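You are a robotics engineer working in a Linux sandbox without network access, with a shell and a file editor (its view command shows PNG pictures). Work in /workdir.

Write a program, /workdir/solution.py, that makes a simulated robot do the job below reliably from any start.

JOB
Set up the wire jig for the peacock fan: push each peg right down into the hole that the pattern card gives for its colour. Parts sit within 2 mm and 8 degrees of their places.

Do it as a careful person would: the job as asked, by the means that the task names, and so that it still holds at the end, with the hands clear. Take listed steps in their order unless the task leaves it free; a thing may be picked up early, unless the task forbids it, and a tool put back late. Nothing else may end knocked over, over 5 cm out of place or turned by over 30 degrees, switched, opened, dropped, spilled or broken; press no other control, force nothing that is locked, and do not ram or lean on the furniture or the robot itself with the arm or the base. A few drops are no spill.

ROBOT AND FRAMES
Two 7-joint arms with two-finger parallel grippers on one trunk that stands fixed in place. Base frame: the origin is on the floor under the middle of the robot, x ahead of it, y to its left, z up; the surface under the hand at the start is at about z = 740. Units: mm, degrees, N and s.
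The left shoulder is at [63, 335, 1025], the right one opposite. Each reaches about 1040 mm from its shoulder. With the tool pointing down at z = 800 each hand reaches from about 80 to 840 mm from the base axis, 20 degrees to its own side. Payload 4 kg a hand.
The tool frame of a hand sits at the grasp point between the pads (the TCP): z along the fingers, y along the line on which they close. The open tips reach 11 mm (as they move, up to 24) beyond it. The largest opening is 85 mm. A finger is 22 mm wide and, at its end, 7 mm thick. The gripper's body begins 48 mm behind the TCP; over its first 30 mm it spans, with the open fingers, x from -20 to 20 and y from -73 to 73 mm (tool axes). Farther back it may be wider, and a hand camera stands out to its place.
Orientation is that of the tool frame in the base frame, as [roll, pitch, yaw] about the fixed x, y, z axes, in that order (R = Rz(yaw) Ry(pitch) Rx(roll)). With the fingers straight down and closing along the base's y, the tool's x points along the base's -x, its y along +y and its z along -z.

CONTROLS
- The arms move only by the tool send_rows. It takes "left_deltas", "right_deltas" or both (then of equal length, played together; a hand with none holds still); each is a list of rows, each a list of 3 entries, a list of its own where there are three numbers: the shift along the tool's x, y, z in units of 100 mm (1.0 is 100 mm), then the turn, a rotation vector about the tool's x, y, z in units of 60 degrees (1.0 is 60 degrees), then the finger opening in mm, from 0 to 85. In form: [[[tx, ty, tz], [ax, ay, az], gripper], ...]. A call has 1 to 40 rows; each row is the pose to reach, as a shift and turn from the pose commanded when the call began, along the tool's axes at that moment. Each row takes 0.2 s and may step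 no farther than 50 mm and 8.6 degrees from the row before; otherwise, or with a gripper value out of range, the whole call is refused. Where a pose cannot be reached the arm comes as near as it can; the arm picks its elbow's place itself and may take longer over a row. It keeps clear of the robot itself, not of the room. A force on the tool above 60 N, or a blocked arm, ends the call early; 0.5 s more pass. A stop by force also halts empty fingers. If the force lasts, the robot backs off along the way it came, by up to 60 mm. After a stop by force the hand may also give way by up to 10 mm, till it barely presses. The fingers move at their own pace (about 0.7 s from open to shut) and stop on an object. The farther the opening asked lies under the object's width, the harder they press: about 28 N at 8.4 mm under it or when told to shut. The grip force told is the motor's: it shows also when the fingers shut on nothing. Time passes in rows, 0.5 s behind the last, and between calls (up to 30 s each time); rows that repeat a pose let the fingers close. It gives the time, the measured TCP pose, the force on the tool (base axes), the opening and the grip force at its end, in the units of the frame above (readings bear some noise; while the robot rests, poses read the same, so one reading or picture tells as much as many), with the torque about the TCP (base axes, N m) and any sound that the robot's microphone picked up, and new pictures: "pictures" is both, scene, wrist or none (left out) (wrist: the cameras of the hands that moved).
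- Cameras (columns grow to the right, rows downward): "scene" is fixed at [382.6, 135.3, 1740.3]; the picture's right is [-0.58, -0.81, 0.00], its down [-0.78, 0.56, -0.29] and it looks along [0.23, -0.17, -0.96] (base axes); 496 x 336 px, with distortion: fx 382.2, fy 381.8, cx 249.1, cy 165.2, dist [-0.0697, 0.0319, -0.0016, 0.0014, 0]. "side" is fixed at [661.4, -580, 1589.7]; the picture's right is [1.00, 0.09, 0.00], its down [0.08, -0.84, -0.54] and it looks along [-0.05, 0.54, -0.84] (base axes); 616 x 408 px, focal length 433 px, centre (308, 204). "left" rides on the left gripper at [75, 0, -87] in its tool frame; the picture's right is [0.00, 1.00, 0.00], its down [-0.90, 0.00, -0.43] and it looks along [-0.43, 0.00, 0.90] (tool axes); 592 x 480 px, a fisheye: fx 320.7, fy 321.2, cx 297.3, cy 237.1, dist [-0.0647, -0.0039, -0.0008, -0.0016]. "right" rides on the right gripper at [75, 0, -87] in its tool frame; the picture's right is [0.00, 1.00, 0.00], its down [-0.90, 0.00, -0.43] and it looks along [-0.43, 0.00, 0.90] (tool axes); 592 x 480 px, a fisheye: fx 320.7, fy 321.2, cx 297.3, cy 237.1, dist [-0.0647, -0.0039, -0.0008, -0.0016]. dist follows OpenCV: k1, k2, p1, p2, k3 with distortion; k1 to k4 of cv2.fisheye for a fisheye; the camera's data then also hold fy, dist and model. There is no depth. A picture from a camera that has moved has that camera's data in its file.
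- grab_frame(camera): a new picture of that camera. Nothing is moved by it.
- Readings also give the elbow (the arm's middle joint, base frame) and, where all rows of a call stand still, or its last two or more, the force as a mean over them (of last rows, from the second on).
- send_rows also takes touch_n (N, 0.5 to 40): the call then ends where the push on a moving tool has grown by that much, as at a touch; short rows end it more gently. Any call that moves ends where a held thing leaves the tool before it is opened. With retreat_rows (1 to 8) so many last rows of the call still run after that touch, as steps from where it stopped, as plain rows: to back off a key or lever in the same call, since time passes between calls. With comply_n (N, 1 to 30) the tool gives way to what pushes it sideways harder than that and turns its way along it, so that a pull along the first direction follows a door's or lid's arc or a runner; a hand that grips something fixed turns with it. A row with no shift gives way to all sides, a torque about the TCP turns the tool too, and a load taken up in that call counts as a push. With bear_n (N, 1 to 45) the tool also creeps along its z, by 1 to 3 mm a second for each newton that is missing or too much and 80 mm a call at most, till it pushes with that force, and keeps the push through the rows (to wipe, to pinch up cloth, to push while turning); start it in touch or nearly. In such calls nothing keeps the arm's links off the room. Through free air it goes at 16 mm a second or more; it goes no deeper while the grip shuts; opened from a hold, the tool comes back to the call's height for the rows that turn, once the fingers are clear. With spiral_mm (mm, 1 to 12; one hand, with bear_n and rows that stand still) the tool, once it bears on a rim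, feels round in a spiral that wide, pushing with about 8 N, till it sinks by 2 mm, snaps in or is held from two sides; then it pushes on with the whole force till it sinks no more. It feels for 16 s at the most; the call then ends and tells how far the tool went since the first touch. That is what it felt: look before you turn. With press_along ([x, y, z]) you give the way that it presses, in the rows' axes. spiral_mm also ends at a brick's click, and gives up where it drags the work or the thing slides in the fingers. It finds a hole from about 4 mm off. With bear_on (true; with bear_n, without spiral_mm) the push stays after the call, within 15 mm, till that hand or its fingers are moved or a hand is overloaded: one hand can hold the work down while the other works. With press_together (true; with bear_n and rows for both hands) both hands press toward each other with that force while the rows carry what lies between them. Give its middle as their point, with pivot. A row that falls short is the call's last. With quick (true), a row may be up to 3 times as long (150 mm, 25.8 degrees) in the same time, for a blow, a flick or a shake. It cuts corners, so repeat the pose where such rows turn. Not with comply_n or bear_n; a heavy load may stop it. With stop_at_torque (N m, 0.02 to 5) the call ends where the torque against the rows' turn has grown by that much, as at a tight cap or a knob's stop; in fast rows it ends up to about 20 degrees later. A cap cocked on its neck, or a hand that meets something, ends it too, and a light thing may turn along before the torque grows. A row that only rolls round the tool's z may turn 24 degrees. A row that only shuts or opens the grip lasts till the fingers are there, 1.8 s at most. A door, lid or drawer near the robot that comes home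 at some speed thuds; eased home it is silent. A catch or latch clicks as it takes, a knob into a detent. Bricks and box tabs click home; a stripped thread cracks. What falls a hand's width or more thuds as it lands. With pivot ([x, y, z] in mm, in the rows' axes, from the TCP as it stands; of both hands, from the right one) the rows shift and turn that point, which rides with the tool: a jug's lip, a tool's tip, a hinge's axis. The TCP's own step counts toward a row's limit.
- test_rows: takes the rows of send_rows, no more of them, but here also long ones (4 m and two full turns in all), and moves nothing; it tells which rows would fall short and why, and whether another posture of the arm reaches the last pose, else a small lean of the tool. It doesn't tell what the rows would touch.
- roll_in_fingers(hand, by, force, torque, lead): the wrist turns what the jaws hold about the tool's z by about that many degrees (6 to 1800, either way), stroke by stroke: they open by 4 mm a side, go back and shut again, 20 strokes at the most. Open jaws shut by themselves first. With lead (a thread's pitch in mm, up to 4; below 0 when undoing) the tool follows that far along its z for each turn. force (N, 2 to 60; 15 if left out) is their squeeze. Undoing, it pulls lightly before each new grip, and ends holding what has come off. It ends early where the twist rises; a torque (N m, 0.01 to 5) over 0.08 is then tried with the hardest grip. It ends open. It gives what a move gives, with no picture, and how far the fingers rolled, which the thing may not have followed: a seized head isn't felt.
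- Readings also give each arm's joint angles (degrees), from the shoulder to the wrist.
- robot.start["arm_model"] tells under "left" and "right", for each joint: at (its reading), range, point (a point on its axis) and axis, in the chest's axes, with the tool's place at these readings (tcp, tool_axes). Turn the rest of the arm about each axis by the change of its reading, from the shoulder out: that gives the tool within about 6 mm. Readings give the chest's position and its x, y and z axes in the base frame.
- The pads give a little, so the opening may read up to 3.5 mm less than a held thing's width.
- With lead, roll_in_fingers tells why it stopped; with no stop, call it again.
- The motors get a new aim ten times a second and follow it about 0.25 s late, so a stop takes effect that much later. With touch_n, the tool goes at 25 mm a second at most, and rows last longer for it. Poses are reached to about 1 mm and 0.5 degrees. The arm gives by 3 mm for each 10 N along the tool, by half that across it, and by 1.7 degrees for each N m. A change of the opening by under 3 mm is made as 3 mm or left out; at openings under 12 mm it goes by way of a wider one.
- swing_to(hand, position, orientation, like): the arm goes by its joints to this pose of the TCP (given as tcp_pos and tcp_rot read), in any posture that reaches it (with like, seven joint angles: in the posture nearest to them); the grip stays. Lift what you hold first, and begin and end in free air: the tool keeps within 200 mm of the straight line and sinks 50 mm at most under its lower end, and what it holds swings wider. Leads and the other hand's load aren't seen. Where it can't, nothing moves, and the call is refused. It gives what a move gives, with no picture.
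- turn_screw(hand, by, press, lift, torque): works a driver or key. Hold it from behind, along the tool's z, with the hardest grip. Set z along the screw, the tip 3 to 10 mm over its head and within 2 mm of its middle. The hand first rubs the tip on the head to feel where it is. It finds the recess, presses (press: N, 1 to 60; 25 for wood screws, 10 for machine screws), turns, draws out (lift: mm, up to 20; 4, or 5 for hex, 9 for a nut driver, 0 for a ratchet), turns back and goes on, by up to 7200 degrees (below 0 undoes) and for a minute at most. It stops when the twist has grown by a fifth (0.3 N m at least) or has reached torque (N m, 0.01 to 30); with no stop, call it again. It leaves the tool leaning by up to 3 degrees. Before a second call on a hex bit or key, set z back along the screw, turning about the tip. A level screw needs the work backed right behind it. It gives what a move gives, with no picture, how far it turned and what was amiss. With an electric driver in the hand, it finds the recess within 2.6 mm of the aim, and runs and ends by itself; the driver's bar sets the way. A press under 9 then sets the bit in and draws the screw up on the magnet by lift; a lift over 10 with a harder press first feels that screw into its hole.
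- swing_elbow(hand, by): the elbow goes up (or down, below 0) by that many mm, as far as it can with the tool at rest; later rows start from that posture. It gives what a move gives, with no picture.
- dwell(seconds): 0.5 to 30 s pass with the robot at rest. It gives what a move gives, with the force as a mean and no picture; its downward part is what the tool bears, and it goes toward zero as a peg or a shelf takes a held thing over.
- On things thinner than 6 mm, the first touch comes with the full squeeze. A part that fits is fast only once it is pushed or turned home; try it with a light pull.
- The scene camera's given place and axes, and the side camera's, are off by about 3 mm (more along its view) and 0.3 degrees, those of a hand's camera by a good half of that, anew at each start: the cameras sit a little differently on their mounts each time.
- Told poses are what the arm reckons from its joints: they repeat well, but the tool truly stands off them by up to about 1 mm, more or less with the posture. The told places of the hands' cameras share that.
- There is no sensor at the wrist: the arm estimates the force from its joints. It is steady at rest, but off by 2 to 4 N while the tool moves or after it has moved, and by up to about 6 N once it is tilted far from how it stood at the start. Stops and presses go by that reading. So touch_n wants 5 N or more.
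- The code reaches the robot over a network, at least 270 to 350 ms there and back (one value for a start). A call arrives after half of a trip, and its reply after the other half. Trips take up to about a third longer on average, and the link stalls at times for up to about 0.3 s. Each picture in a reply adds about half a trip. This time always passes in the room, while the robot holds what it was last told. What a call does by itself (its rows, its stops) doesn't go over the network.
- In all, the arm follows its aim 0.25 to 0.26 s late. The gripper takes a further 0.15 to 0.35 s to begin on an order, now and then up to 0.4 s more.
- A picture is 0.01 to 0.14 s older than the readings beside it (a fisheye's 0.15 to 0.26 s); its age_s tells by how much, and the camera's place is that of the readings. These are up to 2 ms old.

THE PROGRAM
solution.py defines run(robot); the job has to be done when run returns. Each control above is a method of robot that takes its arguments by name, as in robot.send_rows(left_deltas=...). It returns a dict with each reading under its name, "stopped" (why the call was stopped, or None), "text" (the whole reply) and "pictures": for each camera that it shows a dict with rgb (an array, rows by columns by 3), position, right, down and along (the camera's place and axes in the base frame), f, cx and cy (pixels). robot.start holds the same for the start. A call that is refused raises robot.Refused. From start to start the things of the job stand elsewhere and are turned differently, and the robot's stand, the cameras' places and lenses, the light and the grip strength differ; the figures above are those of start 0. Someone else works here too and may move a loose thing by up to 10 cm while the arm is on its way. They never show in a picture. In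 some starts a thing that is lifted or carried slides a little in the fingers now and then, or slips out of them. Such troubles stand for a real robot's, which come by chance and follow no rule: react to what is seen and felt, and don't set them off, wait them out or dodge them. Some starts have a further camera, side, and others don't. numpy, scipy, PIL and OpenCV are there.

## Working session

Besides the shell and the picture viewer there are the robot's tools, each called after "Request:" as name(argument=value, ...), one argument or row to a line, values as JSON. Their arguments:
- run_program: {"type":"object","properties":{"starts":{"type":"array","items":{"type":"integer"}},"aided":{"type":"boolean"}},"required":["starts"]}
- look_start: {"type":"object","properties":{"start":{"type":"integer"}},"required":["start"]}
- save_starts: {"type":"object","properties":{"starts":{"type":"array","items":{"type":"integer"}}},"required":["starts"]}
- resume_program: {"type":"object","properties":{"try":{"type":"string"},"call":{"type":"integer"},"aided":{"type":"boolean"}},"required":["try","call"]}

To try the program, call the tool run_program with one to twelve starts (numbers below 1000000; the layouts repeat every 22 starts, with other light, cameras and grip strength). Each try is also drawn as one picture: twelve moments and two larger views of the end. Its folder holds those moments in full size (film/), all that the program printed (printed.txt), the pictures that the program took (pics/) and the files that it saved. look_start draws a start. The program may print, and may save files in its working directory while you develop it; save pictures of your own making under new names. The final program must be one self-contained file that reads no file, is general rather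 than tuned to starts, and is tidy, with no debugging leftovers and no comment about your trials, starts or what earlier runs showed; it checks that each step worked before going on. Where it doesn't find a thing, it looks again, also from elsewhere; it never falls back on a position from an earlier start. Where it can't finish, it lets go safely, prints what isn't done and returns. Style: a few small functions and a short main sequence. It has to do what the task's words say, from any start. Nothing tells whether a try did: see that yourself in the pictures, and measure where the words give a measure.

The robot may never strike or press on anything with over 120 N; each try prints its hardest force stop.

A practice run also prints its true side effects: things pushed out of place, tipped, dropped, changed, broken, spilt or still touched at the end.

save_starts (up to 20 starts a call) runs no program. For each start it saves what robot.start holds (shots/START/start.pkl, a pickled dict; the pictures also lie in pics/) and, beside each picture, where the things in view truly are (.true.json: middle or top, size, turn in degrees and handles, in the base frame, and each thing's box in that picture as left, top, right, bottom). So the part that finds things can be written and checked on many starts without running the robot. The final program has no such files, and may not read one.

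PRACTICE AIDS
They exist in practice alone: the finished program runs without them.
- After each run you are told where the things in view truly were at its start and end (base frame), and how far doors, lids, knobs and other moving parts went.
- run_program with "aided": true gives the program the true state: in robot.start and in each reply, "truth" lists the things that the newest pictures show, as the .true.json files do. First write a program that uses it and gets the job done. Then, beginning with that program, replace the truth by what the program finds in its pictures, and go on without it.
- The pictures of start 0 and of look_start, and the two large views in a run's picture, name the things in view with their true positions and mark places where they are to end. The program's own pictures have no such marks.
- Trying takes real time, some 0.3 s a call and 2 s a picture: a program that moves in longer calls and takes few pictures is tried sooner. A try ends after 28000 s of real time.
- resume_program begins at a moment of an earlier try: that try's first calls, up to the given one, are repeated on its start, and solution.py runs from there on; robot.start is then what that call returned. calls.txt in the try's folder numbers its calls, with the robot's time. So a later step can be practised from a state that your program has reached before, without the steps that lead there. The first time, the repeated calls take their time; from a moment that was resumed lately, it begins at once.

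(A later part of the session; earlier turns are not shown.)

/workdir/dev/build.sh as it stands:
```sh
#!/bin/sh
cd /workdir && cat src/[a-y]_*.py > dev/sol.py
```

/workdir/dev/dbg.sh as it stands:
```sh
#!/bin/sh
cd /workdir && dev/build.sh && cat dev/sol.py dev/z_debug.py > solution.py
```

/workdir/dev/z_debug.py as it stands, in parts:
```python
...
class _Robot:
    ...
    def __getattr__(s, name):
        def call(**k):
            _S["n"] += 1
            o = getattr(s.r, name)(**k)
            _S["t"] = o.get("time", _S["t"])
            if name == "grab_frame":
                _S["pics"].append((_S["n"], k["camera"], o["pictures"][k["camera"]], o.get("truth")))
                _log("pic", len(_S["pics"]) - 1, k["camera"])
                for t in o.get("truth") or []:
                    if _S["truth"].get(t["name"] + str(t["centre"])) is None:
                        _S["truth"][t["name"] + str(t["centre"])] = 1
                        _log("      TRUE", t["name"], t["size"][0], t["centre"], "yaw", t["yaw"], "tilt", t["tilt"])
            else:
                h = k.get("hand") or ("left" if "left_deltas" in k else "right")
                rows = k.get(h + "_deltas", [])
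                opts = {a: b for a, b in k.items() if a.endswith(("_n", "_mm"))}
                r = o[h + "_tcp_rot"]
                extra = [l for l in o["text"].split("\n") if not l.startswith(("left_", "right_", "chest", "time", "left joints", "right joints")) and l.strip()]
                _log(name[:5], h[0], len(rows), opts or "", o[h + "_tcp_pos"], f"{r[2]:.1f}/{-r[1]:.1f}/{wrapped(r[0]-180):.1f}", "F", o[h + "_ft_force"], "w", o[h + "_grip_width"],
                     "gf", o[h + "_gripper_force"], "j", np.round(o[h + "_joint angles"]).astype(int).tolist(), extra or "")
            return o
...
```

```bash
cd /workdir && sed -i 's/t\["size"\]\[0\], t\["centre"\], "yaw", t\["yaw"\], "tilt", t\["tilt"\]/t.get("size",[0])[0], t["centre"], "yaw", t.get("yaw"), "tilt", t.get("tilt")/' dev/z_debug.py && dev/dbg.sh && cut -c1-220 runs/008_start0/log.txt | head -70
```

```text
[9 #1] swing l 0  [430.2, 334.6, 949.7] -0.1/-0.2/-0.1 F [0.7, -1.2, 0.2] w 85.0 gf 0.1 j [-5, 15, -5, 108, 1, 57, 0] 
[17 #2] swing r 0  [430.0, -335.3, 949.6] 0.3/-0.1/0.0 F [1.1, 0.1, 0.3] w 85.0 gf 0.0 j [-7, 15, -7, 108, 2, 57, -1] 
[21 #3] send_ l 9  [567.5, 103.6, 1058.1] -15.6/55.0/0.6 F [-0.3, -2.5, -0.3] w 85.0 gf 0.1 j [38, 9, 8, 121, 109, 13, -119] 
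[21 #4] pic 0 left
[21 #4]       TRUE wire jig 232.0 [685.0, -15.0, 747.0] yaw -90.0 tilt 0
[21 #4]       TRUE jig peg 30.0 [717.0, 250.0, 762.0] yaw 102.0 tilt 0
[21 #4]       TRUE jig peg 14.0 [595.0, 251.0, 756.0] yaw -127.0 tilt 0
[21 #4]       TRUE jig peg 14.0 [731.0, 148.0, 756.0] yaw -116.0 tilt 0
[21 #4]       TRUE jig peg 14.0 [683.0, -316.0, 762.0] yaw 90.0 tilt 0
[21 #4]       TRUE jig peg 14.0 [628.0, -264.0, 762.0] yaw 90.0 tilt 0
[21 #4]       TRUE jig peg 22.0 [616.0, 145.0, 756.0] yaw 138.0 tilt 0
[21 #4]       TRUE jig peg 22.0 [760.0, 313.0, 762.0] yaw 102.0 tilt 0
[21 #4]       TRUE jig peg 22.0 [762.0, -159.0, 751.0] yaw -179.0 tilt 91
[21 #4]       TRUE jig peg 22.0 [683.0, -264.0, 762.0] yaw 90.0 tilt 0
[21 #4]       TRUE jig peg 22.0 [632.0, -389.0, 751.0] yaw -179.0 tilt 91
[21 #4]       TRUE jig peg 17.0 [771.0, 262.0, 762.0] yaw 102.0 tilt 0
[21 #4]       TRUE jig peg 17.0 [706.0, 301.0, 762.0] yaw 102.0 tilt 0
[21 #4]       TRUE jig peg 17.0 [629.0, -212.0, 762.0] yaw 90.0 tilt 0
[21 #4]       TRUE jig peg 17.0 [743.0, -355.0, 756.0] yaw 139.0 tilt 0
[21 #4]       TRUE small basket 200.0 [593.0, -540.0, 770.0] yaw -90.0 tilt 0
[25 #5] send_ l 9  [429.1, 334.8, 949.8] 0.1/0.3/-0.4 F [0.0, -1.0, 0.5] w 85.0 gf 0.0 j [-17, 16, -19, 108, 6, 57, -5] 
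[25 #5] > calibrate left 
[28 #6]   send_ l 7  [552.8, 75.4, 942.7] -27.9/24.9/-0.1 F [-0.2, -1.4, 0.9] w 85.0 gf 0.0 j [9, 26, -25, 102, 23, 31, -19] 
[28 #7]   pic 1 left
[28 #7]         TRUE peg block 160.0 [717.0, 250.0, 748.0] yaw -78.0 tilt 0
[28 #7]   < find_jig Board((688.4-15j),-89.8) cpu0.1
[32 #8]   send_ l 11  [654.5, 4.2, 899.7] 36.6/6.4/-13.7 F [0.1, -0.3, -0.2] w 85.0 gf 0.0 j [25, 47, -7, 65, 7, 53, -68] 
[32 #9]   pic 2 left
[32 #9]         TRUE pattern card 420.0 [940.0, -2.0, 873.0] yaw -89.0 tilt 0
[36 #10]   send_ l 11  [654.6, 3.5, 898.9] -29.1/14.9/0.3 F [0.8, -1.1, 0.2] w 85.0 gf 0.0 j [18, 49, -22, 64, 22, 56, -13] 
[36 #11]   pic 3 left
[40 #12]   send_ l 11  [654.3, 3.6, 898.8] -95.1/6.1/13.8 F [0.4, -0.6, 0.2] w 85.0 gf 0.1 j [13, 51, -36, 64, 34, 58, 46] 
[40 #13]   pic 4 left
[40 #13]   < find_jig Board((685.8-13.2j),-89.9) cpu0.1
[40 #13]   < find_jig Board((687.1-14j),-89.8) cpu0.1
[40 #13]   < find_jig Board((687-15.6j),-89.8) cpu0.1
[40 #13]   < mount_error [0.57, 0.74, 3.48, 0.09, 0.15, 0.03] cpu0.1
[44 #14] send_ l 16  [429.5, 335.5, 949.9] 0.2/0.3/-0.1 F [-1.0, -0.4, -0.1] w 85.0 gf 0.0 j [-14, 16, -17, 108, 5, 57, -5] 
[44 #14] > calibrate right 
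[48 #15]   send_ r 8  [593.5, -32.1, 945.0] 29.2/24.9/0.1 F [-1.5, -1.2, -1.5] w 85.0 gf 0.2 j [20, 31, -14, 91, 14, 35, -11] 
[48 #16]   pic 5 right
[48 #16]         TRUE peg block 160.0 [683.0, -264.0, 748.0] yaw -90.0 tilt 0
[48 #16]   < find_jig Board((688.1-11.9j),-90.0) cpu0.1
[52 #17]   send_ r 11  [653.6, -29.1, 899.8] 92.7/6.3/-13.9 F [0.1, -2.1, 0.9] w 85.0 gf 0.0 j [13, 48, -29, 68, 28, 54, 48] 
[52 #18]   pic 6 right
[56 #19]   send_ r 11  [653.8, -29.5, 899.3] 27.0/15.2/0.1 F [0.9, 1.0, -1.6] w 85.0 gf 0.0 j [20, 46, -14, 68, 13, 52, -8] 
[56 #20]   pic 7 right
[59 #21]   send_ r 11  [653.7, -30.3, 899.0] -38.5/6.3/13.7 F [0.3, 0.3, -0.1] w 85.0 gf 0.1 j [27, 45, 0, 69, -1, 51, -64] 
[59 #22]   pic 8 right
[59 #22]   < find_jig Board((685.5-12.4j),-90.1) cpu0.1
[59 #22]   < find_jig Board((687.4-12.9j),-90.0) cpu0.1
[59 #22]   < find_jig Board((689-13.6j),-90.0) cpu0.1
[59 #22]   < mount_error [0.95, 0.62, 3.63, -0.06, 0.08, 0.06] cpu0.1
[63 #23] send_ r 9  [430.6, -334.2, 949.9] 0.0/0.2/0.1 F [0.6, -0.8, -1.4] w 85.0 gf 0.0 j [-8, 15, -9, 108, 3, 57, -2] 
[63 #23] > survey (left, right)  ((420, 380), (640, 380), (640, 120), (440, 140))
[65 #24]   send_ l 3  [354.1, 371.1, 1026.7] 7.0/5.0/0.0 F [-0.9, -0.1, -0.5] w 85.0 gf 0.0 j [-22, -3, -13, 114, -1, 64, 3] 
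[65 #25]   pic 9 left
[69 #26]   send_ l 6  [609.0, 378.4, 1009.9] 4.4/24.7/0.1 F [-0.7, -1.8, -0.6] w 85.0 gf 0.0 j [-16, 20, -15, 96, 9, 41, -6] 
[69 #27]   pic 10 left
[69 #27] !! survey KeyError('size')
[69 #27] Traceback (most recent call last):
  File "solution.py", line 1168, in run
    try: _run(_Robot(robot))
         ~~~~^^^^^^^^^^^^^^^
  File "solution.py", line 1093, in run
    survey(arms, room, SURVEY)
    ~~~~~~^^^^^^^^^^^^^^^^^^^^
  File "solution.py", line 1126, in g
    try: r = f(*a, **k)
             ~^^^^^^^^^
```

Request:
run_program(
  starts=[0,2],
  aided=true,
)

```text
start 0: the program ran to its end; ended at 1629 s after 765 calls; force stops 0; side effects: none; picture: runs/009_start0/film.png
truly, at the start (base frame, mm): wire jig middle [685.0, -15.0, 747.0], turned -90.0 degrees; jig peg middle [717.0, 250.0, 762.0], turned 102.0 degrees; jig peg middle [595.0, 251.0, 756.0], turned -127.0 degrees; jig peg middle [731.0, 148.0, 756.0], turned -116.0 degrees; jig peg middle [683.0, -316.0, 762.0], turned 90.0 degrees; jig peg middle [628.0, -264.0, 762.0], turned 90.0 degrees; jig peg middle [616.0, 145.0, 756.0], turned 138.0 degrees; jig peg middle [760.0, 313.0, 762.0], turned 102.0 degrees; jig peg middle [762.0, -159.0, 751.0], turned -179.0 degrees; jig peg middle [683.0, -264.0, 762.0], turned 90.0 degrees; jig peg middle [632.0, -389.0, 751.0], turned -179.0 degrees; jig peg middle [771.0, 262.0, 762.0], turned 102.0 degrees; jig peg middle [706.0, 301.0, 762.0], turned 102.0 degrees; jig peg middle [629.0, -212.0, 762.0], turned 90.0 degrees; jig peg middle [743.0, -355.0, 756.0], turned 139.0 degrees; teal t-shirt middle [627.0, 531.0, 766.0], its own corners (two of the hem, then the upper outer ends) [[604.0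, 586.0, 746.0], [650.0, 560.0, 742.0], [593.0, 521.0, 741.0], [773.0, 532.0, 747.0]], the middle of its top edge [665.0, 491.0, 742.0], 20% lying open
truly, at the end (base frame, mm): wire jig middle [680.0, -18.0, 747.0], turned -88.0 degrees; jig peg middle [658.0, -19.0, 760.0], turned 81.0 degrees; jig peg middle [701.0, 4.0, 760.0], turned -139.0 degrees; jig peg middle [449.0, 190.0, 756.0], turned -117.0 degrees; jig peg middle [408.0, -130.0, 756.0], turned 120.0 degrees; jig peg middle [702.0, -39.0, 760.0], turned -167.0 degrees; jig peg middle [722.0, 49.0, 760.0], turned 137.0 degrees; jig peg middle [463.0, 162.0, 751.0], turned -176.0 degrees; jig peg middle [762.0, -159.0, 751.0], turned -179.0 degrees; jig peg middle [725.0, -83.0, 760.0], turned 144.0 degrees; jig peg middle [538.0, -310.0, 751.0], turned 172.0 degrees; jig peg middle [613.0, 2.0, 760.0], turned 69.0 degrees; jig peg middle [634.0, 47.0, 760.0], turned 75.0 degrees; jig peg middle [638.0, -85.0, 760.0], turned 107.0 degrees; jig peg middle [345.0, -319.0, 749.0], turned -70.0 degrees; peg block middle [683.0, -263.0, 748.0], turned -91.0 degrees
Trying again: the left hand did not get where it was sent.
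Trying again: the gold peg did not go into its hole.
Trying again: the gold peg did not go into its hole.
Trying again: the gold peg did not go into its hole.
Trying again: the right hand did not get where it was sent.
Trying again: the gold peg did not go into its hole.
Trying again: the gold peg did not go into its hole.
Trying again: the left hand did not get where it was sent.
Trying again: the left hand did not get where it was sent.
Trying again: the left hand did not get where it was sent.
Trying again: the teal peg did not go into its hole.
Trying again: the teal peg did not go into its hole.
Trying again: the purple peg did not go into its hole.
Trying again: the purple peg did not go into its hole.
Trying again: the right hand did not get where it was sent.
Trying again: the peg slipped out.
Trying again: the purple peg did not go into its hole.
Trying again: the purple peg did not go into its hole.
Trying again: the peg slipped out.
Trying again: the purple peg did not go into its hole.
Trying again: the right arm can't get there.
Trying again: the right arm can't get there.
Trying again: the right hand has no way to take the teal peg.
Trying again: the left hand did not get where it was sent.
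Trying again: the right hand did not get where it was sent.
Trying again: the left hand did not get where it was sent.
Trying again: the peg slipped out.
Trying again: the right arm can't get there.
Trying again: the right hand did not get where it was sent.
Trying again: the teal peg did not go into its hole.
n(arm, room, stands if arm.held.axis[2] > 0.7 else rests)
    ~~~~~~~~^^^^^^^^^^^^^^^^^^^^^^^^^^^^^^^^^^^^^^^^^^^^^^^^^^^^^^^^
  File "solution.py", line 1126, in g
    try: r = f(*a, **k)
             ~^^^^^^^^^
  File "solution.py", line 983, in put_down
    travel(arm, room, rest.pose.raised(HOVER))
    ~~~~~~^^^^^^^^^^^^^^^^^^^^^^^^^^^^^^^^^^^^
  File "solution.py", line 865, in travel
    arm.move(pose, 25 if arm.held else 45)
    ~~~~~~~~^^^^^^^^^^^^^^^^^^^^^^^^^^^^^^
  File "solution.py", line 672, in move
    raise Trouble("the peg slipped out")
<run_path>.Trouble: the peg slipped out

start 2: the program ran to its end; ended at 1872 s after 893 calls; force stops 0; side effects: none; picture: runs/009_start2/film.png
truly, at the start (base frame, mm): wire jig middle [596.0, -65.0, 747.0], turned 4.0 degrees; jig peg middle [635.0, 185.0, 762.0], turned 90.0 degrees; jig peg middle [542.0, 226.0, 756.0], turned -35.0 degrees; jig peg middle [663.0, 96.0, 756.0], turned 83.0 degrees; jig peg middle [635.0, -367.0, 762.0], turned 90.0 degrees; jig peg middle [580.0, -315.0, 762.0], turned 90.0 degrees; jig peg middle [580.0, 133.0, 762.0], turned 90.0 degrees; jig peg middle [711.0, 276.0, 756.0], turned -146.0 degrees; jig peg middle [703.0, -182.0, 751.0], turned 6.0 degrees; jig peg middle [635.0, -315.0, 762.0], turned 90.0 degrees; jig peg middle [485.0, -394.0, 756.0], turned 10.0 degrees; jig peg middle [690.0, 185.0, 762.0], turned 90.0 degrees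; jig peg middle [650.0, 313.0, 748.0], turned 174.0 degrees; jig peg middle [570.0, -191.0, 748.0], turned -179.0 degrees; jig peg middle [729.0, -396.0, 756.0], turned 143.0 degrees; peg block middle [635.0, 185.0, 748.0], turned -90.0 degrees
truly, at the end (base frame, mm): wire jig middle [589.0, -66.0, 747.0], turned 4.0 degrees; jig peg middle [591.0, -88.0, 760.0], turned 67.0 degrees; jig peg middle [609.0, -42.0, 760.0], turned -13.0 degrees; jig peg middle [565.0, -46.0, 760.0], turned 68.0 degrees; jig peg middle [545.0, -69.0, 760.0], turned 113.0 degrees; jig peg middle [633.0, -63.0, 760.0], turned 130.0 degrees; jig peg middle [651.0, -17.0, 760.0], turned 80.0 degrees; jig peg middle [584.0, 0.0, 760.0], turned -110.0 degrees; jig peg middle [519.0, -27.0, 760.0], turned -32.0 degrees; jig peg middle [677.0, -59.0, 760.0], turned 109.0 degrees; jig peg middle [501.0, -72.0, 760.0], turned -37.0 degrees; jig peg middle [658.0, -105.0, 760.0], turned 79.0 degrees; jig peg middle [572.0, -133.0, 760.0], turned -150.0 degrees; jig peg middle [616.0, -130.0, 760.0], turned 147.0 degrees; jig peg middle [526.0, -115.0, 760.0], turned -65.0 degrees; teal t-shirt middle [577.0, 481.0, 766.0], its own corners (two of the hem, then the upper outer ends) [[554.0, 536.0, 746.0], [601.0, 510.0, 742.0], [543.0, 471.0, 741.0], [723.0, 482.0, 747.0]], the middle of its top edge [615.0, 441.0, 742.0], 20% lying open
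Trying again: the left hand did not get where it was sent.
Trying again: the gold peg did not go into its hole.
Trying again: the gold peg did not go into its hole.
Trying again: the right hand did not get where it was sent.
Trying again: the gold peg did not go into its hole.
Trying again: the gold peg did not go into its hole.
Trying again: the left hand did not get where it was sent.
Trying again: the left hand did not get where it was sent.
Trying again: the left hand did not get where it was sent.
Trying again: the teal peg did not go into its hole.
Trying again: the teal peg did not go into its hole.
Trying again: the hole could not be made out.
Trying again: the purple peg did not go into its hole.
Trying again: the purple peg did not go into its hole.
Trying again: the teal peg did not go into its hole.
Trying again: the right hand did not get where it was sent.
Trying again: the fingers missed the purple peg.
Trying again: the hole could not be made out.
Trying again: the teal peg did not go into its hole.
Trying again: the teal peg did not go into its hole.
Trying again: the right hand did not get where it was sent.
Trying again: the left hand did not get where it was sent.
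Trying again: the right hand did not get where it was sent.
Trying again: the left hand did not get where it was sent.
Trying again: the left hand did not get where it was sent.
Trying again: the right hand did not get where it was sent.
Trying again: the teal peg did not go into its hole.
Trying again: the left hand did not get where it was sent.
Trying again: the right hand did not get where it was sent.
Trying again: the right hand did not get where it was sent.
Open: []
```

```bash
cd /workdir && sed -n '/^\[.*ROOM/,$p' runs/009_start0/log.txt | cut -c1-260 | head -125
```

```text
[90 #41] ROOM Board((686.9-14.1j),-89.9) (Board((717.4+251.2j),101.9), Board((685.2-263j),89.6)) [] Board((854.2+47.4j),-89.0)
[90 #41]     teal[617.3, 145.6, 761.0]ax[-0.0, -0.0, -1.0]
[90 #41]     blue[717.6, 251.3, 767.0]ax[-0.0, -0.0, -1.0]
[90 #41]     teal[760.9, 313.7, 767.0]ax[-0.0, -0.0, -1.0]
[90 #41]     purple[771.7, 262.7, 767.0]ax[-0.0, -0.0, -1.0]
[90 #41]     purple[706.8, 302.2, 767.0]ax[-0.0, -0.0, -1.0]
[90 #41]     teal[685.3, -263.0, 767.0]ax[-0.0, -0.0, -1.0]
[90 #41]     purple[744.6, -354.3, 761.0]ax[-0.0, -0.0, -1.0]
[90 #41]     purple[630.4, -210.9, 767.0]ax[-0.0, -0.0, -1.0]
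[90 #41]     gold[684.9, -315.0, 767.0]ax[-0.0, -0.0, -1.0]
[90 #41]     gold[596.0, 252.1, 761.0]ax[-0.0, -0.0, -1.0]
[90 #41]     gold[732.7, 149.0, 761.0]ax[-0.0, -0.0, -1.0]
[90 #41]     teal[763.8, -153.0, 751.0]ax[0.03, -1.0, -0.0]
[90 #41]     teal[634.3, -393.4, 751.0]ax[-0.02, 1.0, 0.0]
[90 #41]     gold[630.3, -262.6, 767.0]ax[-0.0, -0.0, -1.0]
[90 #41] > examine left  gold[596.0, 252.1, 761.0]ax[-0.0, -0.0, -1.0]
[94 #42]   send_ l 5  [556.6, 300.0, 843.6] -8.6/25.1/-0.2 F [-0.2, -2.1, 0.1] w 85.0 gf 0.1 j [-6, 30, -10, 119, 15, 7, -8] 
[94 #43]   pic 17 left
[96 #44]   send_ l 2  [543.9, 220.9, 844.4] -8.5/25.0/-0.2 F [-1.4, -1.5, -0.9] w 85.0 gf 0.1 j [15, 29, 2, 120, 12, 6, -17] 
[96 #45]   pic 18 left
[96 #45]   < find_blocks () cpu0.0
[96 #45] < examine gold[595.4, 251.2, 761.0]ax[-0.0, -0.0, -1.0] cpu0.3
[96 #45]   < choose_place Reach([687.2, 29.7, 782.7]@-22/15/0 op26 held gold[-5.0, 0.0, 17.0]ax[-0.26, 0.0, 0.97] peg gold[686.8, 29.9, 765.0]ax[-0.0, -0.0, -1.0]) cpu0.0
[96 #45] < choose_grasp (Reach([595.8, 251.1, 778.7]@-7/15/0 op26 held gold[-5.0, 0.0, 17.0]ax[-0.26, 0.0, 0.97] peg gold[595.4, 251.2, 761.0]ax[-0.0, -0.0, -1.0]), seats) cpu0.1
[96 #45] > take left  gold[595.4, 251.2, 761.0]ax[-0.0, -0.0, -1.0] Reach([595.8, 251.1, 778.7]@-7/15/0 op26 held gold[-5.0, 0.0, 17.0]ax[-0.26, 0.0, 0.97] peg gold[595.4, 251.2, 761.0]ax[-0.0, -0.0, -1.0])
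[97 #46]   send_ l 2  [596.4, 251.1, 834.0] -7.9/14.8/-0.2 F [-1.1, -1.9, -0.4] w 85.0 gf 0.0 j [3, 37, -8, 101, 10, 28, -9] 
[97 #47]   pic 19 left
[97 #47]   < find_again gold[595.0, 250.4, 761.0]ax[-0.0, -0.0, -1.0] cpu0.0
[100 #48]   send_ l 3  [595.8, 251.4, 833.5] -7.8/14.9/-0.1 F [-0.6, -1.0, -0.5] w 26.1 gf 0.1 j [3, 37, -8, 101, 10, 28, -9] 
[102 #49]   send_ l 1  [595.4, 250.2, 817.9] -7.4/14.9/-0.1 F [-1.7, -1.0, 0.5] w 26.1 gf 0.0 j [4, 38, -7, 102, 10, 26, -10] 
[104 #50]   send_ l 10 {'touch_n': 7} [596.3, 251.0, 778.6] -7.3/14.9/-0.1 F [-0.8, -1.3, 0.5] w 26.1 gf 0.0 j [5, 43, -5, 103, 11, 20, -11] 
[106 #51]   send_ l 3  [595.9, 250.6, 778.8] -7.5/15.2/0.3 F [-0.7, -1.2, 1.6] w 14.0 gf 19.1 j [6, 42, -5, 103, 11, 20, -11] 
[108 #52]   send_ l 4  [595.4, 251.0, 793.6] -7.4/15.2/0.3 F [-1.0, -0.9, -1.3] w 14.0 gf 19.1 j [5, 41, -5, 103, 11, 22, -11] 
[109 #53]   send_ l 3  [595.0, 250.7, 834.2] -7.3/14.9/-0.1 F [-0.9, -1.9, -1.8] w 14.0 gf 19.4 j [4, 37, -7, 101, 10, 28, -10] 
[109 #53] > push_home left 
[109 #53]   > hover_over_hole left 
[109 #53]     < choose_place Reach([687.9, 29.4, 782.6]@-22/15/0 op26 held gold[-5.7, 0.0, 16.7]ax[-0.26, 0.0, 0.97] peg gold[686.8, 29.9, 765.0]ax[-0.0, -0.0, -1.0]) cpu0.0
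[112 #54]     send_ l 10  [686.8, 29.2, 837.2] -22.6/14.8/0.1 F [-1.0, -0.5, -0.7] w 14.0 gf 20.0 j [22, 54, -9, 64, 11, 49, -10] 
[112 #55]     pic 20 left
[112 #55]           TRUE jig peg 14.0 [686.0, 29.0, 815.0] yaw -142.0 tilt 0
[112 #55]     < find_jig Board((686.2-15.4j),-89.7) cpu0.1
[112 #55]   < hover_over_hole (29, Reach([687.0, 28.2, 782.6]@-22/15/0 op26 held gold[-5.7, 0.0, 16.7]ax[-0.26, 0.0, 0.97] peg gold[686.8, 29.9, 765.0]ax[-0.0, -0.0, -1.0])) cpu0.2
[114 #56]   send_ l 1  [687.6, 27.3, 823.3] -22.6/14.9/0.1 F [-1.0, -1.1, 0.6] w 14.0 gf 19.4 j [22, 55, -9, 64, 11, 47, -10] 
[117 #57]   send_ l 7 {'touch_n': 7} [687.1, 27.2, 796.6] -22.6/14.9/0.1 F [-1.8, -2.2, 1.4] w 14.0 gf 19.6 j [22, 56, -8, 65, 12, 44, -11] 
[119 #58]   send_ l 11 {'touch_n': 5} [687.2, 27.2, 792.7] -22.6/14.9/0.1 F [-1.3, -1.5, 1.3] w 14.0 gf 19.6 j [22, 57, -8, 65, 12, 44, -11] ["stopped in row 7 (left hand): the force on the tool changed by as much as was asked; the commanded pose now lies on t
[125 #59]   send_ l 4 {'bear_n': 10, 'spiral_mm': 5} [686.5, 29.6, 782.9] -22.5/15.2/-0.8 F [-1.2, -2.2, 0.7] w 14.0 gf 19.6 j [21, 57, -9, 67, 11, 42, -10] ['the left tool went since the first touch: [-1.3, 3.0, -10.0]', 'stopped in row 4 (left hand): it sank
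[126 #60]   send_ l 4 {'bear_n': 16} [686.6, 29.3, 782.7] -22.6/15.3/-0.6 F [-8.2, 1.9, 16.6] w 14.0 gf 19.7 j [22, 57, -9, 67, 11, 41, -10] 
[126 #60]   > let_go left 26.0
[129 #61]     send_ l 3  [686.5, 29.5, 782.7] -22.5/15.3/-0.7 F [-1.0, -1.2, 0.4] w 26.1 gf 0.1 j [21, 57, -9, 67, 11, 42, -10] 
[130 #62]     send_ l 4  [687.0, 29.4, 825.7] -22.5/15.3/-0.7 F [-1.7, -0.8, 0.1] w 26.1 gf 0.1 j [21, 54, -9, 65, 11, 46, -9] 
[130 #62]   !! let_go Trouble('the left hand did not get where it was sent')
[130 #62] !! push_home Trouble('the left hand did not get where it was sent')
[130 #62] > recover left 
[132 #63]   send_ l 3  [686.6, 29.7, 849.1] -22.5/15.3/-0.7 F [-0.1, -1.0, -0.6] w 26.1 gf 0.0 j [21, 52, -10, 64, 10, 49, -9] 
[134 #64]   send_ l 3  [686.5, 29.8, 848.6] -22.5/15.2/-0.7 F [-0.2, -1.0, -0.6] w 85.0 gf 0.1 j [21, 52, -10, 64, 10, 49, -9] 
[134 #64] > examine left  gold[732.7, 149.0, 761.0]ax[-0.0, -0.0, -1.0]
[136 #65]   send_ l 4  [699.4, 200.3, 844.2] -15.5/24.7/-0.2 F [-1.1, -1.7, 0.9] w 85.0 gf 0.1 j [4, 44, -10, 88, 10, 24, -3] 
[136 #66]   pic 21 left
[136 #66]         TRUE jig peg 14.0 [685.0, 30.0, 760.0] yaw -142.0 tilt 0
[139 #67]   send_ l 2  [677.6, 123.8, 844.3] -15.7/24.8/0.1 F [-1.2, -1.6, 0.2] w 85.0 gf 0.1 j [17, 43, -4, 88, 10, 24, -12] 
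[139 #68]   pic 22 left
[139 #68]   < find_blocks (Board((716.3+250.6j),102.0)) cpu0.0
[139 #68] < examine gold[731.4, 148.1, 761.0]ax[-0.0, -0.0, -1.0] cpu0.3
[139 #68]   < choose_place Reach([689.0, 27.4, 783.5]@-22/15/0 op26 held gold[-8.0, 0.0, 17.0]ax[-0.26, 0.0, 0.97] peg gold[686.0, 28.6, 765.0]ax[-0.0, -0.0, -1.0]) cpu0.0
[139 #68] < choose_grasp (Reach([734.5, 146.9, 779.5]@-22/15/0 op26 held gold[-8.0, 0.0, 17.0]ax[-0.26, 0.0, 0.97] peg gold[731.4, 148.1, 761.0]ax[-0.0, -0.0, -1.0]), seats) cpu0.1
[139 #68] > take left  gold[731.4, 148.1, 761.0]ax[-0.0, -0.0, -1.0] Reach([734.5, 146.9, 779.5]@-22/15/0 op26 held gold[-8.0, 0.0, 17.0]ax[-0.26, 0.0, 0.97] peg gold[731.4, 148.1, 761.0]ax[-0.0, -0.0, -1.0])
[141 #69]   send_ l 2  [734.1, 146.9, 833.6] -22.5/14.9/0.0 F [0.1, -1.4, -0.3] w 85.0 gf 0.1 j [10, 54, -9, 63, 7, 49, 4] 
[141 #70]   pic 23 left
[141 #70]   < find_again gold[731.6, 149.0, 761.0]ax[-0.0, -0.0, -1.0] cpu0.0
[143 #71]   send_ l 3  [734.6, 147.7, 833.2] -22.5/14.9/0.0 F [-0.3, -1.6, 0.2] w 26.1 gf 0.0 j [10, 54, -9, 63, 7, 49, 4] 
[144 #72]   send_ l 1  [734.6, 148.0, 819.5] -22.5/14.9/0.0 F [-0.3, -1.6, 1.2] w 26.1 gf 0.1 j [10, 55, -9, 64, 7, 47, 4] 
[148 #73]   send_ l 11 {'touch_n': 7} [734.2, 147.4, 779.0] -22.5/14.9/0.0 F [-1.4, -1.4, 0.9] w 26.1 gf 0.0 j [10, 58, -8, 65, 7, 43, 4] 
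[149 #74]   send_ l 3  [734.6, 147.7, 779.8] -22.5/14.9/0.0 F [-1.3, -1.3, 1.1] w 14.0 gf 19.5 j [10, 58, -8, 65, 7, 43, 4] 
[151 #75]   send_ l 4  [735.1, 147.7, 794.3] -22.5/14.9/0.0 F [-1.2, -0.3, -1.1] w 14.0 gf 19.5 j [10, 57, -8, 64, 7, 44, 4] 
[153 #76]   send_ l 3  [734.9, 148.3, 834.3] -22.5/14.9/0.0 F [-0.6, -1.8, -0.8] w 14.0 gf 19.0 j [10, 54, -9, 63, 7, 49, 4] 
[153 #76] > push_home left 
[153 #76]   > hover_over_hole left 
[153 #76]     < choose_place Reach([688.7, 27.5, 783.0]@-22/15/0 op26 held gold[-7.6, 0.0, 16.6]ax[-0.26, 0.0, 0.97] peg gold[686.0, 28.6, 765.0]ax[-0.0, -0.0, -1.0]) cpu0.0
[155 #77]     send_ l 6  [688.5, 27.6, 837.9] -22.5/14.9/0.0 F [-0.9, -1.4, 0.4] w 14.0 gf 20.1 j [23, 53, -6, 63, 7, 49, -8] 
[155 #78]     pic 24 left
[155 #78]           TRUE jig peg 14.0 [686.0, 29.0, 814.0] yaw -116.0 tilt 0
[155 #78]     < find_jig Board((685.1-14.9j),-89.7) cpu0.1
[155 #78]   < hover_over_hole (29, Reach([687.7, 27.9, 783.0]@-22/15/0 op26 held gold[-7.6, 0.0, 16.6]ax[-0.26, 0.0, 0.97] peg gold[686.0, 28.6, 765.0]ax[-0.0, -0.0, -1.0])) cpu0.2
[157 #79]   send_ l 1  [687.6, 27.9, 822.8] -22.5/15.5/-0.1 F [-0.1, -0.4, 0.8] w 14.0 gf 19.8 j [23, 54, -6, 65, 8, 46, -8] 
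[158 #80]   send_ l 7 {'touch_n': 7} [687.9, 28.1, 815.8] -22.5/15.6/-0.1 F [-0.4, -2.0, 1.2] w 14.0 gf 19.8 j [23, 54, -6, 66, 8, 45, -8] ["stopped in row 5 (left hand): the force on the tool changed by as much as was asked; the commanded pose now lies on the
[176 #81]   send_ l 4 {'bear_n': 10, 'spiral_mm': 5} [685.7, 33.9, 815.6] -22.5/15.4/-0.3 F [-2.1, -3.2, 8.8] w 14.0 gf 19.7 j [23, 54, -6, 66, 7, 44, -8] ['the left tool went since the first touch: [-2.6, 6.4, -0.2]']
[176 #81] !! push_home Trouble('the gold peg did not go into its hole')
[176 #81] > recover left 
[178 #82]   send_ l 4  [685.6, 36.0, 842.7] -22.5/15.1/0.0 F [0.1, -1.4, -0.6] w 14.0 gf 19.5 j [23, 52, -6, 65, 7, 48, -7] 
[178 #82]   > put_down left  stands
[178 #82]     < choose_place Reach([412.6, 128.5, 779.0]@-30/15/0 op26 held gold[-7.6, 0.0, 16.6]ax[-0.26, 0.0, 0.97] peg gold[410.0, 130.0, 761.0]ax[-0.0, -0.0, -1.0]) cpu0.0
[181 #83]     send_ l 12  [412.1, 128.8, 834.0] -30.0/14.5/0.2 F [-0.3, -0.6, -1.0] w 14.0 gf 19.3 j [25, 25, -6, 126, 10, 15, -10] 
[185 #84]     send_ l 10 {'touch_n': 7} [412.0, 127.6, 787.7] -30.0/15.0/0.1 F [-0.5, -0.8, 0.9] w 14.0 gf 20.2 j [28, 32, -2, 129, 11, 5, -11] 
[187 #85]     send_ l 8 {'touch_n': 5} [412.4, 128.0, 779.4] -30.0/15.0/0.1 F [-1.2, -0.5, 2.0] w 14.0 gf 19.6 j [29, 33, -1, 129, 12, 3, -11] ["stopped in row 8 (left hand): the force on the tool changed by as much as was asked; the commanded pose now lies on
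[187 #85]     > let_go left 26.0
[189 #86]       send_ l 3  [412.3, 128.0, 779.5] -30.0/15.0/0.1 F [-1.2, -0.5, 1.8] w 26.1 gf 0.0 j [29, 33, -1, 129, 12, 3, -11] 
[191 #87]       send_ l 4  [412.1, 128.4, 833.6] -30.0/15.0/0.1 F [0.3, -1.5, 0.5] w 26.1 gf 0.0 j [25, 25, -6, 127, 10, 14, -10] 
[194 #88]       send_ l 3  [412.1, 128.4, 833.7] -30.0/15.0/0.1 F [0.3, -1.5, 0.5] w 84.6 gf 0.0 j [25, 25, -6, 127, 10, 14, -10] 
[194 #88] > examine left  gold[410.0, 130.0, 761.0]ax[-0.0, -0.0, -1.0]
[195 #89]   send_ l 2  [366.7, 201.7, 856.5] -30.3/10.2/-0.1 F [0.7, -1.5, -0.5] w 84.6 gf 0.0 j [10, 17, -14, 132, 6, 21, 2] 
[195 #90]   pic 25 left
[195 #90]         TRUE jig peg 14.0 [685.0, 29.0, 760.0] yaw -116.0 tilt 0
[195 #90]         TRUE jig peg 14.0 [410.0, 129.0, 756.0] yaw -124.0 tilt 1
[197 #91]   send_ l 2  [326.3, 133.0, 855.7] -30.3/10.2/0.0 F [0.1, -1.0, 0.7] w 84.6 gf 0.1 j [30, 16, -9, 133, 11, 21, -18] 
[197 #92]   pic 26 left
[197 #92]   < find_blocks () cpu0.0
[197 #92] < examine gold[410.4, 129.2, 761.0]ax[-0.0, -0.0, -1.0] cpu0.2
[197 #92]   < choose_place Reach([686.2, 28.5, 783.0]@-22/15/0 op26 held gold[-6.0, 0.0, 17.0]ax[-0.26, 0.0, 0.97] peg gold[684.9, 29.1, 765.0]ax[-0.0, -0.0, -1.0]) cpu0.0
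[197 #92] < choose_grasp (Reach([411.6, 128.5, 779.0]@-30/15/0 op26 held gold[-6.0, 0.0, 17.0]ax[-0.26, 0.0, 0.97] peg gold[410.4, 129.2, 761.0]ax[-0.0, -0.0, -1.0]), seats) cpu0.1
[197 #92] > take left  gold[410.4, 129.2, 761.0]ax[-0.0, -0.0, -1.0] Reach([411.6, 128.5, 779.0]@-30/15/0 op26 held gold[-6.0, 0.0, 17.0]ax[-0.26, 0.0, 0.97] peg gold[410.4, 129.2, 761.0]ax[-0.0, -0.0, -1.0])
[199 #93]   send_ l 2  [412.3, 128.4, 833.4] -29.9/15.0/-0.1 F [-1.4, -0.3, 0.1] w 84.6 gf 0.0 j [24, 25, -8, 126, 13, 14, -12] 
[199 #94]   pic 27 left
[199 #94]   < find_again gold[409.1, 129.2, 761.0]ax[-0.0, -0.0, -1.0] cpu0.0
[202 #95]   send_ l 3  [411.8, 128.5, 833.6] -29.9/15.0/0.0 F [-1.3, -0.3, 0.0] w 26.1 gf 0.0 j [24, 25, -7, 127, 13, 14, -12] 
[203 #96]   send_ l 1  [409.6, 128.5, 818.8] -29.9/15.0/0.0 F [0.4, -0.6, 2.3] w 26.1 gf 0.0 j [25, 27, -6, 128, 14, 11, -13] 
[206 #97]   send_ l 10 {'touch_n': 7} [410.2, 128.7, 778.7] -29.9/15.0/0.0 F [0.0, 1.1, 1.5] w 25.7 gf 0.0 j [29, 33, -1, 129, 14, 3, -14] 
[208 #98]   send_ l 3  [410.3, 128.7, 779.0] -29.9/15.0/0.0 F [0.0, 1.1, 1.7] w 14.0 gf 19.5 j [29, 33, -1, 129, 14, 3, -14] 
[209 #99]   send_ l 4  [410.3, 128.2, 793.8] -29.9/15.1/0.0 F [-1.4, -1.0, 0.4] w 14.0 gf 20.1 j [28, 31, -3, 129, 14, 6, -14] 
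[211 #100]   send_ l 3  [411.1, 128.0, 834.1] -30.4/14.7/0.1 F [-1.3, -1.0, -0.2] w 14.0 gf 19.3 j [24, 25, -8, 126, 13, 15, -12] 
[211 #100] > push_home left 
[211 #100]   > hover_over_hole left 
[211 #100]     < choose_place Reach([686.0, 28.6, 782.7]@-22/15/0 op26 held gold[-5.7, 0.0, 16.8]ax[-0.26, 0.0, 0.97] peg gold[684.9, 29.1, 765.0]ax[-0.0, -0.0, -1.0]) cpu0.0
[214 #101]     send_ l 12  [685.4, 28.1, 837.5] -22.7/14.9/0.0 F [-1.2, 0.4, 0.2] w 14.0 gf 19.4 j [23, 53, -7, 64, 9, 48, -9] 
[214 #102]     pic 28 left
[214 #102]           TRUE jig peg 14.0 [685.0, 28.0, 815.0] yaw -117.0 tilt 1
```

```bash
cd /workdir && sed -n 58,64p runs/009_start0/calls.txt | cut -c1-400; grep -h -B3 -A2 '> let_go' runs/009_start2/log.txt | sed 's/ gf [0-9.]* j \[[^]]*\]//' | cut -c1-330 | head -90
```

```text
58 118.8 s send_rows
59 124.8 s send_rows
60 126.4 s send_rows
61 128.8 s send_rows
62 130.5 s send_rows
63 132.0 s send_rows
64 134.3 s send_rows
[113 #57]   send_ l 7 {'touch_n': 7} [611.2, -37.7, 798.0] -37.5/15.0/-0.1 F [0.4, -0.2, -0.7] w 13.6 
[116 #58]   send_ l 11 {'touch_n': 5} [611.5, -37.8, 784.4] -37.5/15.2/0.2 F [1.8, 0.4, 1.4] w 13.6 ["stopped in row 11 (left hand): the force on the tool changed by as much as was asked; the commanded pose now lies on the row's line, as far along as the tool got"]
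[118 #59]   send_ l 4 {'bear_n': 16} [611.4, -37.9, 784.3] -37.5/15.4/0.2 F [-3.5, 4.7, 16.4] w 13.6 
[118 #59]   > let_go left 26.0
[120 #60]     send_ l 3  [611.7, -38.4, 784.2] -37.5/15.4/0.3 F [0.7, 0.4, 0.3] w 25.5 
[122 #61]     send_ l 4  [610.9, -37.6, 828.8] -37.9/14.8/0.1 F [0.3, -0.1, -2.1] w 25.5 
--
[172 #82]     send_ l 11  [410.9, 130.8, 840.4] -30.3/14.5/0.1 F [0.6, 0.0, -0.2] w 13.9 
[174 #83]     send_ l 10 {'touch_n': 7} [410.3, 130.5, 792.3] -30.0/14.8/0.1 F [0.9, 0.9, -0.2] w 13.9 
[177 #84]     send_ l 8 {'touch_n': 5} [410.8, 130.0, 783.5] -30.0/14.7/0.1 F [1.0, 1.0, -0.3] w 13.9 ["stopped in row 8 (left hand): the force on the tool changed by as much as was asked; the commanded pose now lies on the row's line, as far along as the tool got"]
[177 #84]     > let_go left 26.0
[179 #85]       send_ l 3  [410.8, 130.0, 783.5] -30.0/14.7/0.1 F [1.0, 1.1, -0.4] w 25.5 
[181 #86]       send_ l 4  [410.4, 130.2, 838.9] -30.0/14.8/0.1 F [0.4, 1.3, -0.6] w 25.5 
--
[228 #106]     send_ l 11  [410.1, 130.9, 834.6] -30.3/14.4/0.3 F [1.7, 0.8, -1.0] w 13.9 
[231 #107]     send_ l 10 {'touch_n': 7} [409.4, 131.2, 786.8] -29.7/14.6/0.0 F [1.0, 0.7, 0.3] w 13.9 
[233 #108]     send_ l 8 {'touch_n': 5} [410.8, 130.1, 778.1] -29.7/14.6/0.0 F [0.0, 0.6, 0.5] w 13.9 ["stopped in row 8 (left hand): the force on the tool changed by as much as was asked; the commanded pose now lies on the row's line, as far along as the tool got"]
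[233 #108]     > let_go left 26.0
[235 #109]       send_ l 3  [410.9, 130.0, 778.1] -29.7/14.6/0.0 F [0.2, 0.8, 0.4] w 25.5 
[237 #110]       send_ l 4  [410.5, 130.3, 833.7] -29.7/14.7/0.0 F [0.0, -0.3, -1.8] w 25.5 
--
[264 #128]   send_ r 7 {'touch_n': 7} [638.5, -60.9, 797.5] 22.5/15.2/0.0 F [2.0, -0.4, 1.2] w 13.9 
[267 #129]   send_ r 11 {'touch_n': 5} [639.1, -61.8, 782.7] 22.5/15.2/0.0 F [2.9, 1.2, 1.7] w 13.9 
[269 #130]   send_ r 4 {'bear_n': 16} [639.2, -61.8, 782.6] 22.5/15.3/0.0 F [-3.0, -1.7, 17.0] w 13.9 
[269 #130]   > let_go right 26.0
[271 #131]     send_ r 3  [639.1, -61.8, 782.6] 22.5/15.2/0.0 F [2.5, 1.1, 1.0] w 25.5 
[272 #132]     send_ r 4  [638.8, -61.6, 827.6] 22.5/15.2/0.0 F [0.8, 0.7, 0.5] w 25.5 
--
[322 #153]     send_ r 10  [408.9, -130.8, 833.6] 30.0/14.5/-0.1 F [2.1, 0.8, 0.4] w 13.9 
[325 #154]     send_ r 10 {'touch_n': 7} [409.5, -130.5, 785.3] 30.0/14.9/-0.2 F [1.9, 0.4, 3.4] w 13.9 
[327 #155]     send_ r 8 {'touch_n': 5} [409.6, -129.5, 777.7] 30.0/15.0/-0.2 F [1.7, -0.3, 6.6] w 13.9 
[327 #155]     > let_go right 26.0
[330 #156]       send_ r 3  [409.6, -129.5, 777.7] 30.0/14.9/-0.1 F [1.4, 0.3, 1.5] w 25.5 
[331 #157]       send_ r 4  [410.0, -130.1, 830.2] 29.9/14.9/-0.1 F [3.3, -0.6, 0.7] w 25.5 
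--
[379 #177]     send_ r 10  [409.6, -129.8, 834.6] 29.9/14.6/0.2 F [2.0, -1.3, 2.1] w 13.9 
[382 #178]     send_ r 10 {'touch_n': 7} [409.5, -129.9, 786.6] 30.0/15.0/0.2 F [1.6, 2.4, 2.3] w 13.9 
[384 #179]     send_ r 8 {'touch_n': 5} [409.6, -129.6, 778.6] 29.9/15.0/0.2 F [3.0, 1.7, 2.5] w 13.9 ["stopped in row 8 (right hand): the force on the tool changed by as much as was asked; the commanded pose now lies on the row's line, as far along as the tool got"]
[384 #179]     > let_go right 26.0
[386 #180]       send_ r 3  [409.6, -129.7, 778.6] 29.9/15.0/0.2 F [3.0, 1.8, 2.2] w 25.5 
[388 #181]       send_ r 4  [409.6, -130.2, 833.7] 30.0/15.1/0.2 F [2.0, 0.2, 1.7] w 25.5 
--
[420 #200]   send_ l 11 {'touch_n': 5} [658.9, -16.2, 791.5] -29.9/14.9/0.3 F [0.5, 0.1, -1.7] w 21.8 ["stopped in row 7 (left hand): the force on the tool changed by as much as was asked; the commanded pose now lies on the row's line, as far along as the tool got"]
[429 #201]   send_ l 4 {'bear_n': 10, 'spiral_mm': 5} [656.8, -15.9, 782.8] -29.7/16.3/0.7 F [0.0, 0.1, 0.7] w 21.8 ['the left tool went since the first touch: [-2.0, 0.2, 0.2]', 'stopped in row 4 (left hand): it sank and bears again, or is held from two sides; the commanded pose is now the measured one']
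[430 #202]   send_ l 4 {'bear_n': 16} [657.2, -15.8, 782.5] -29.6/16.5/0.5 F [-6.7, 4.2, 15.6] w 21.8 
[430 #202]   > let_go left 34.0
[433 #203]     send_ l 3  [657.1, -15.6, 781.6] -29.6/16.2/0.7 F [0.3, -0.2, -1.0] w 34.3 
[435 #204]     send_ l 4  [656.7, -15.8, 824.2] -29.6/16.4/0.8 F [0.5, -0.3, -1.8] w 34.3 
--
[465 #222]   send_ l 7 {'touch_n': 7} [597.1, -86.0, 795.8] -37.3/15.0/0.0 F [1.6, 0.2, -0.8] w 29.6 
[469 #223]   send_ l 10 {'touch_n': 5} [597.5, -86.9, 783.0] -37.3/15.1/0.0 F [1.4, 0.7, 0.7] w 29.6 ["stopped in row 10 (left hand): the force on the tool changed by as much as was asked; the commanded pose now lies on the row's line, as far along as the tool got"]
[470 #224]   send_ l 4 {'bear_n': 16} [597.5, -87.1, 782.9] -37.3/15.2/0.1 F [-3.7, 4.9, 14.6] w 29.6 
[470 #224]   > let_go left 42.0
[472 #225]     send_ l 3  [597.5, -87.0, 782.9] -37.3/15.1/0.0 F [1.3, 0.8, -0.2] w 42.5 
[474 #226]     send_ l 4  [597.0, -87.5, 827.2] -37.3/15.1/0.0 F [0.8, 0.7, -1.6] w 42.5 
--
[503 #244]   send_ l 7 {'touch_n': 7} [663.6, -103.4, 796.0] -37.5/15.2/-0.1 F [0.8, 0.9, 0.2] w 16.7 
[506 #245]   send_ l 10 {'touch_n': 5} [664.7, -103.8, 782.7] -37.5/15.2/0.0 F [1.5, 0.2, 1.3] w 16.7 
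[508 #246]   send_ l 4 {'bear_n': 16} [664.7, -103.8, 782.6] -37.4/15.5/0.0 F [-2.4, 3.5, 14.5] w 16.7 
[508 #246]   > let_go left 29.0
[510 #247]     send_ l 3  [664.6, -103.9, 782.7] -37.4/15.4/-0.1 F [1.4, 0.0, -0.4] w 28.6 
[512 #248]     send_ l 4  [664.1, -103.5, 825.1] -37.5/15.0/0.2 F [0.6, 0.2, -2.7] w 28.9 
--
[564 #269]     send_ l 12  [450.2, 190.8, 840.2] -22.3/14.2/0.1 F [0.7, -0.9, -1.4] w 21.8 
[567 #270]     send_ l 10 {'touch_n': 7} [450.6, 190.8, 791.5] -22.3/14.7/0.1 F [0.6, 0.2, -0.5] w 21.8 
[569 #271]     send_ l 8 {'touch_n': 5} [450.6, 190.4, 783.2] -22.3/14.7/0.1 F [-0.2, 0.0, 4.3] w 21.8 
[569 #271]     > let_go left 34.0
[571 #272]       send_ l 3  [450.6, 190.5, 783.2] -22.3/14.7/0.1 F [1.0, 0.0, -0.7] w 34.3 
[573 #273]       send_ l 4  [450.7, 190.4, 835.6] -22.2/14.8/0.1 F [0.4, 1.0, -1.3] w 34.3 
--
[622 #293]     send_ l 12  [449.1, 190.7, 835.8] -22.6/14.4/0.6 F [1.1, -0.3, -1.3] w 21.8 
[625 #294]     send_ l 10 {'touch_n': 7} [449.7, 190.2, 786.8] -22.5/14.6/0.2 F [1.0, 0.4, 0.0] w 21.8 
[628 #295]     send_ l 8 {'touch_n': 5} [450.1, 190.3, 778.8] -22.5/14.6/0.2 F [0.6, 0.5, 0.4] w 21.8 ["stopped in row 8 (left hand): the force on the tool changed by as much as was asked; the commanded pose now lies on the row's line, as far along as the tool got"]
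[628 #295]     > let_go left 34.0
[630 #296]       send_ l 3  [450.3, 190.2, 778.8] -22.5/14.6/0.2 F [0.7, 0.5, -0.1] w 34.3 
[631 #297]       send_ l 4  [450.0, 190.4, 833.7] -22.5/14.7/0.2 F [1.2, 0.7, -2.0] w 34.3 
--
[661 #313]   send_ l 14  [449.2, 310.7, 821.4] -3.7/-0.0/-0.1 F [0.9, -0.3, -2.2] w 16.7 
[664 #314]   send_ l 10 {'touch_n': 7} [449.5, 309.9, 774.3] -3.5/-0.1/-0.1 F [0.0, 0.4, -0.4] w 16.7 
[666 #315]   send_ l 8 {'touch_n': 5} [449.9, 310.0, 767.2] -3.6/-0.1/-0.1 F [0.4, 0.7, -0.1] w 16.7 ["stopped in row 8 (left hand): the force on the tool changed by as much as was asked; the commanded pose now lies on the row's line, as far along as the tool got"]
[666 #315]   > let_go left 29.0
[668 #316]     send_ l 3  [449.9, 310.0, 767.2] -4.1/-0.1/-0.1 F [0.4, 0.9, 0.0] w 28.6 
[669 #317]     send_ l 4  [449.4, 310.2, 822.0] -4.1/-0.0/-0.1 F [-0.5, 0.7, -1.9] w 28.6 
--
[723 #345]     send_ l 30  [425.5, 241.0, 832.9] 150.0/45.0/0.3 F [-0.9, -0.2, -2.8] w 16.7 
[726 #346]     send_ l 10 {'touch_n': 7} [425.3, 241.0, 785.7] 150.0/45.0/0.2 F [-2.3, -0.6, -1.9] w 16.7 
[728 #347]     send_ l 8 {'touch_n': 5} [425.9, 240.6, 776.0] 150.0/45.0/0.2 F [-2.0, -0.4, 0.6] w 16.7 
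[728 #347]     > let_go left 29.0
[730 #348]       send_ l 3  [426.0, 240.7, 775.0] 150.0/45.0/0.2 F [-2.3, 0.0, -1.2] w 28.9 
[732 #349]       send_ l 4  [425.4, 241.1, 830.6] 149.9/44.9/0.2 F [-2.1, -0.5, -2.2] w 28.9 
```

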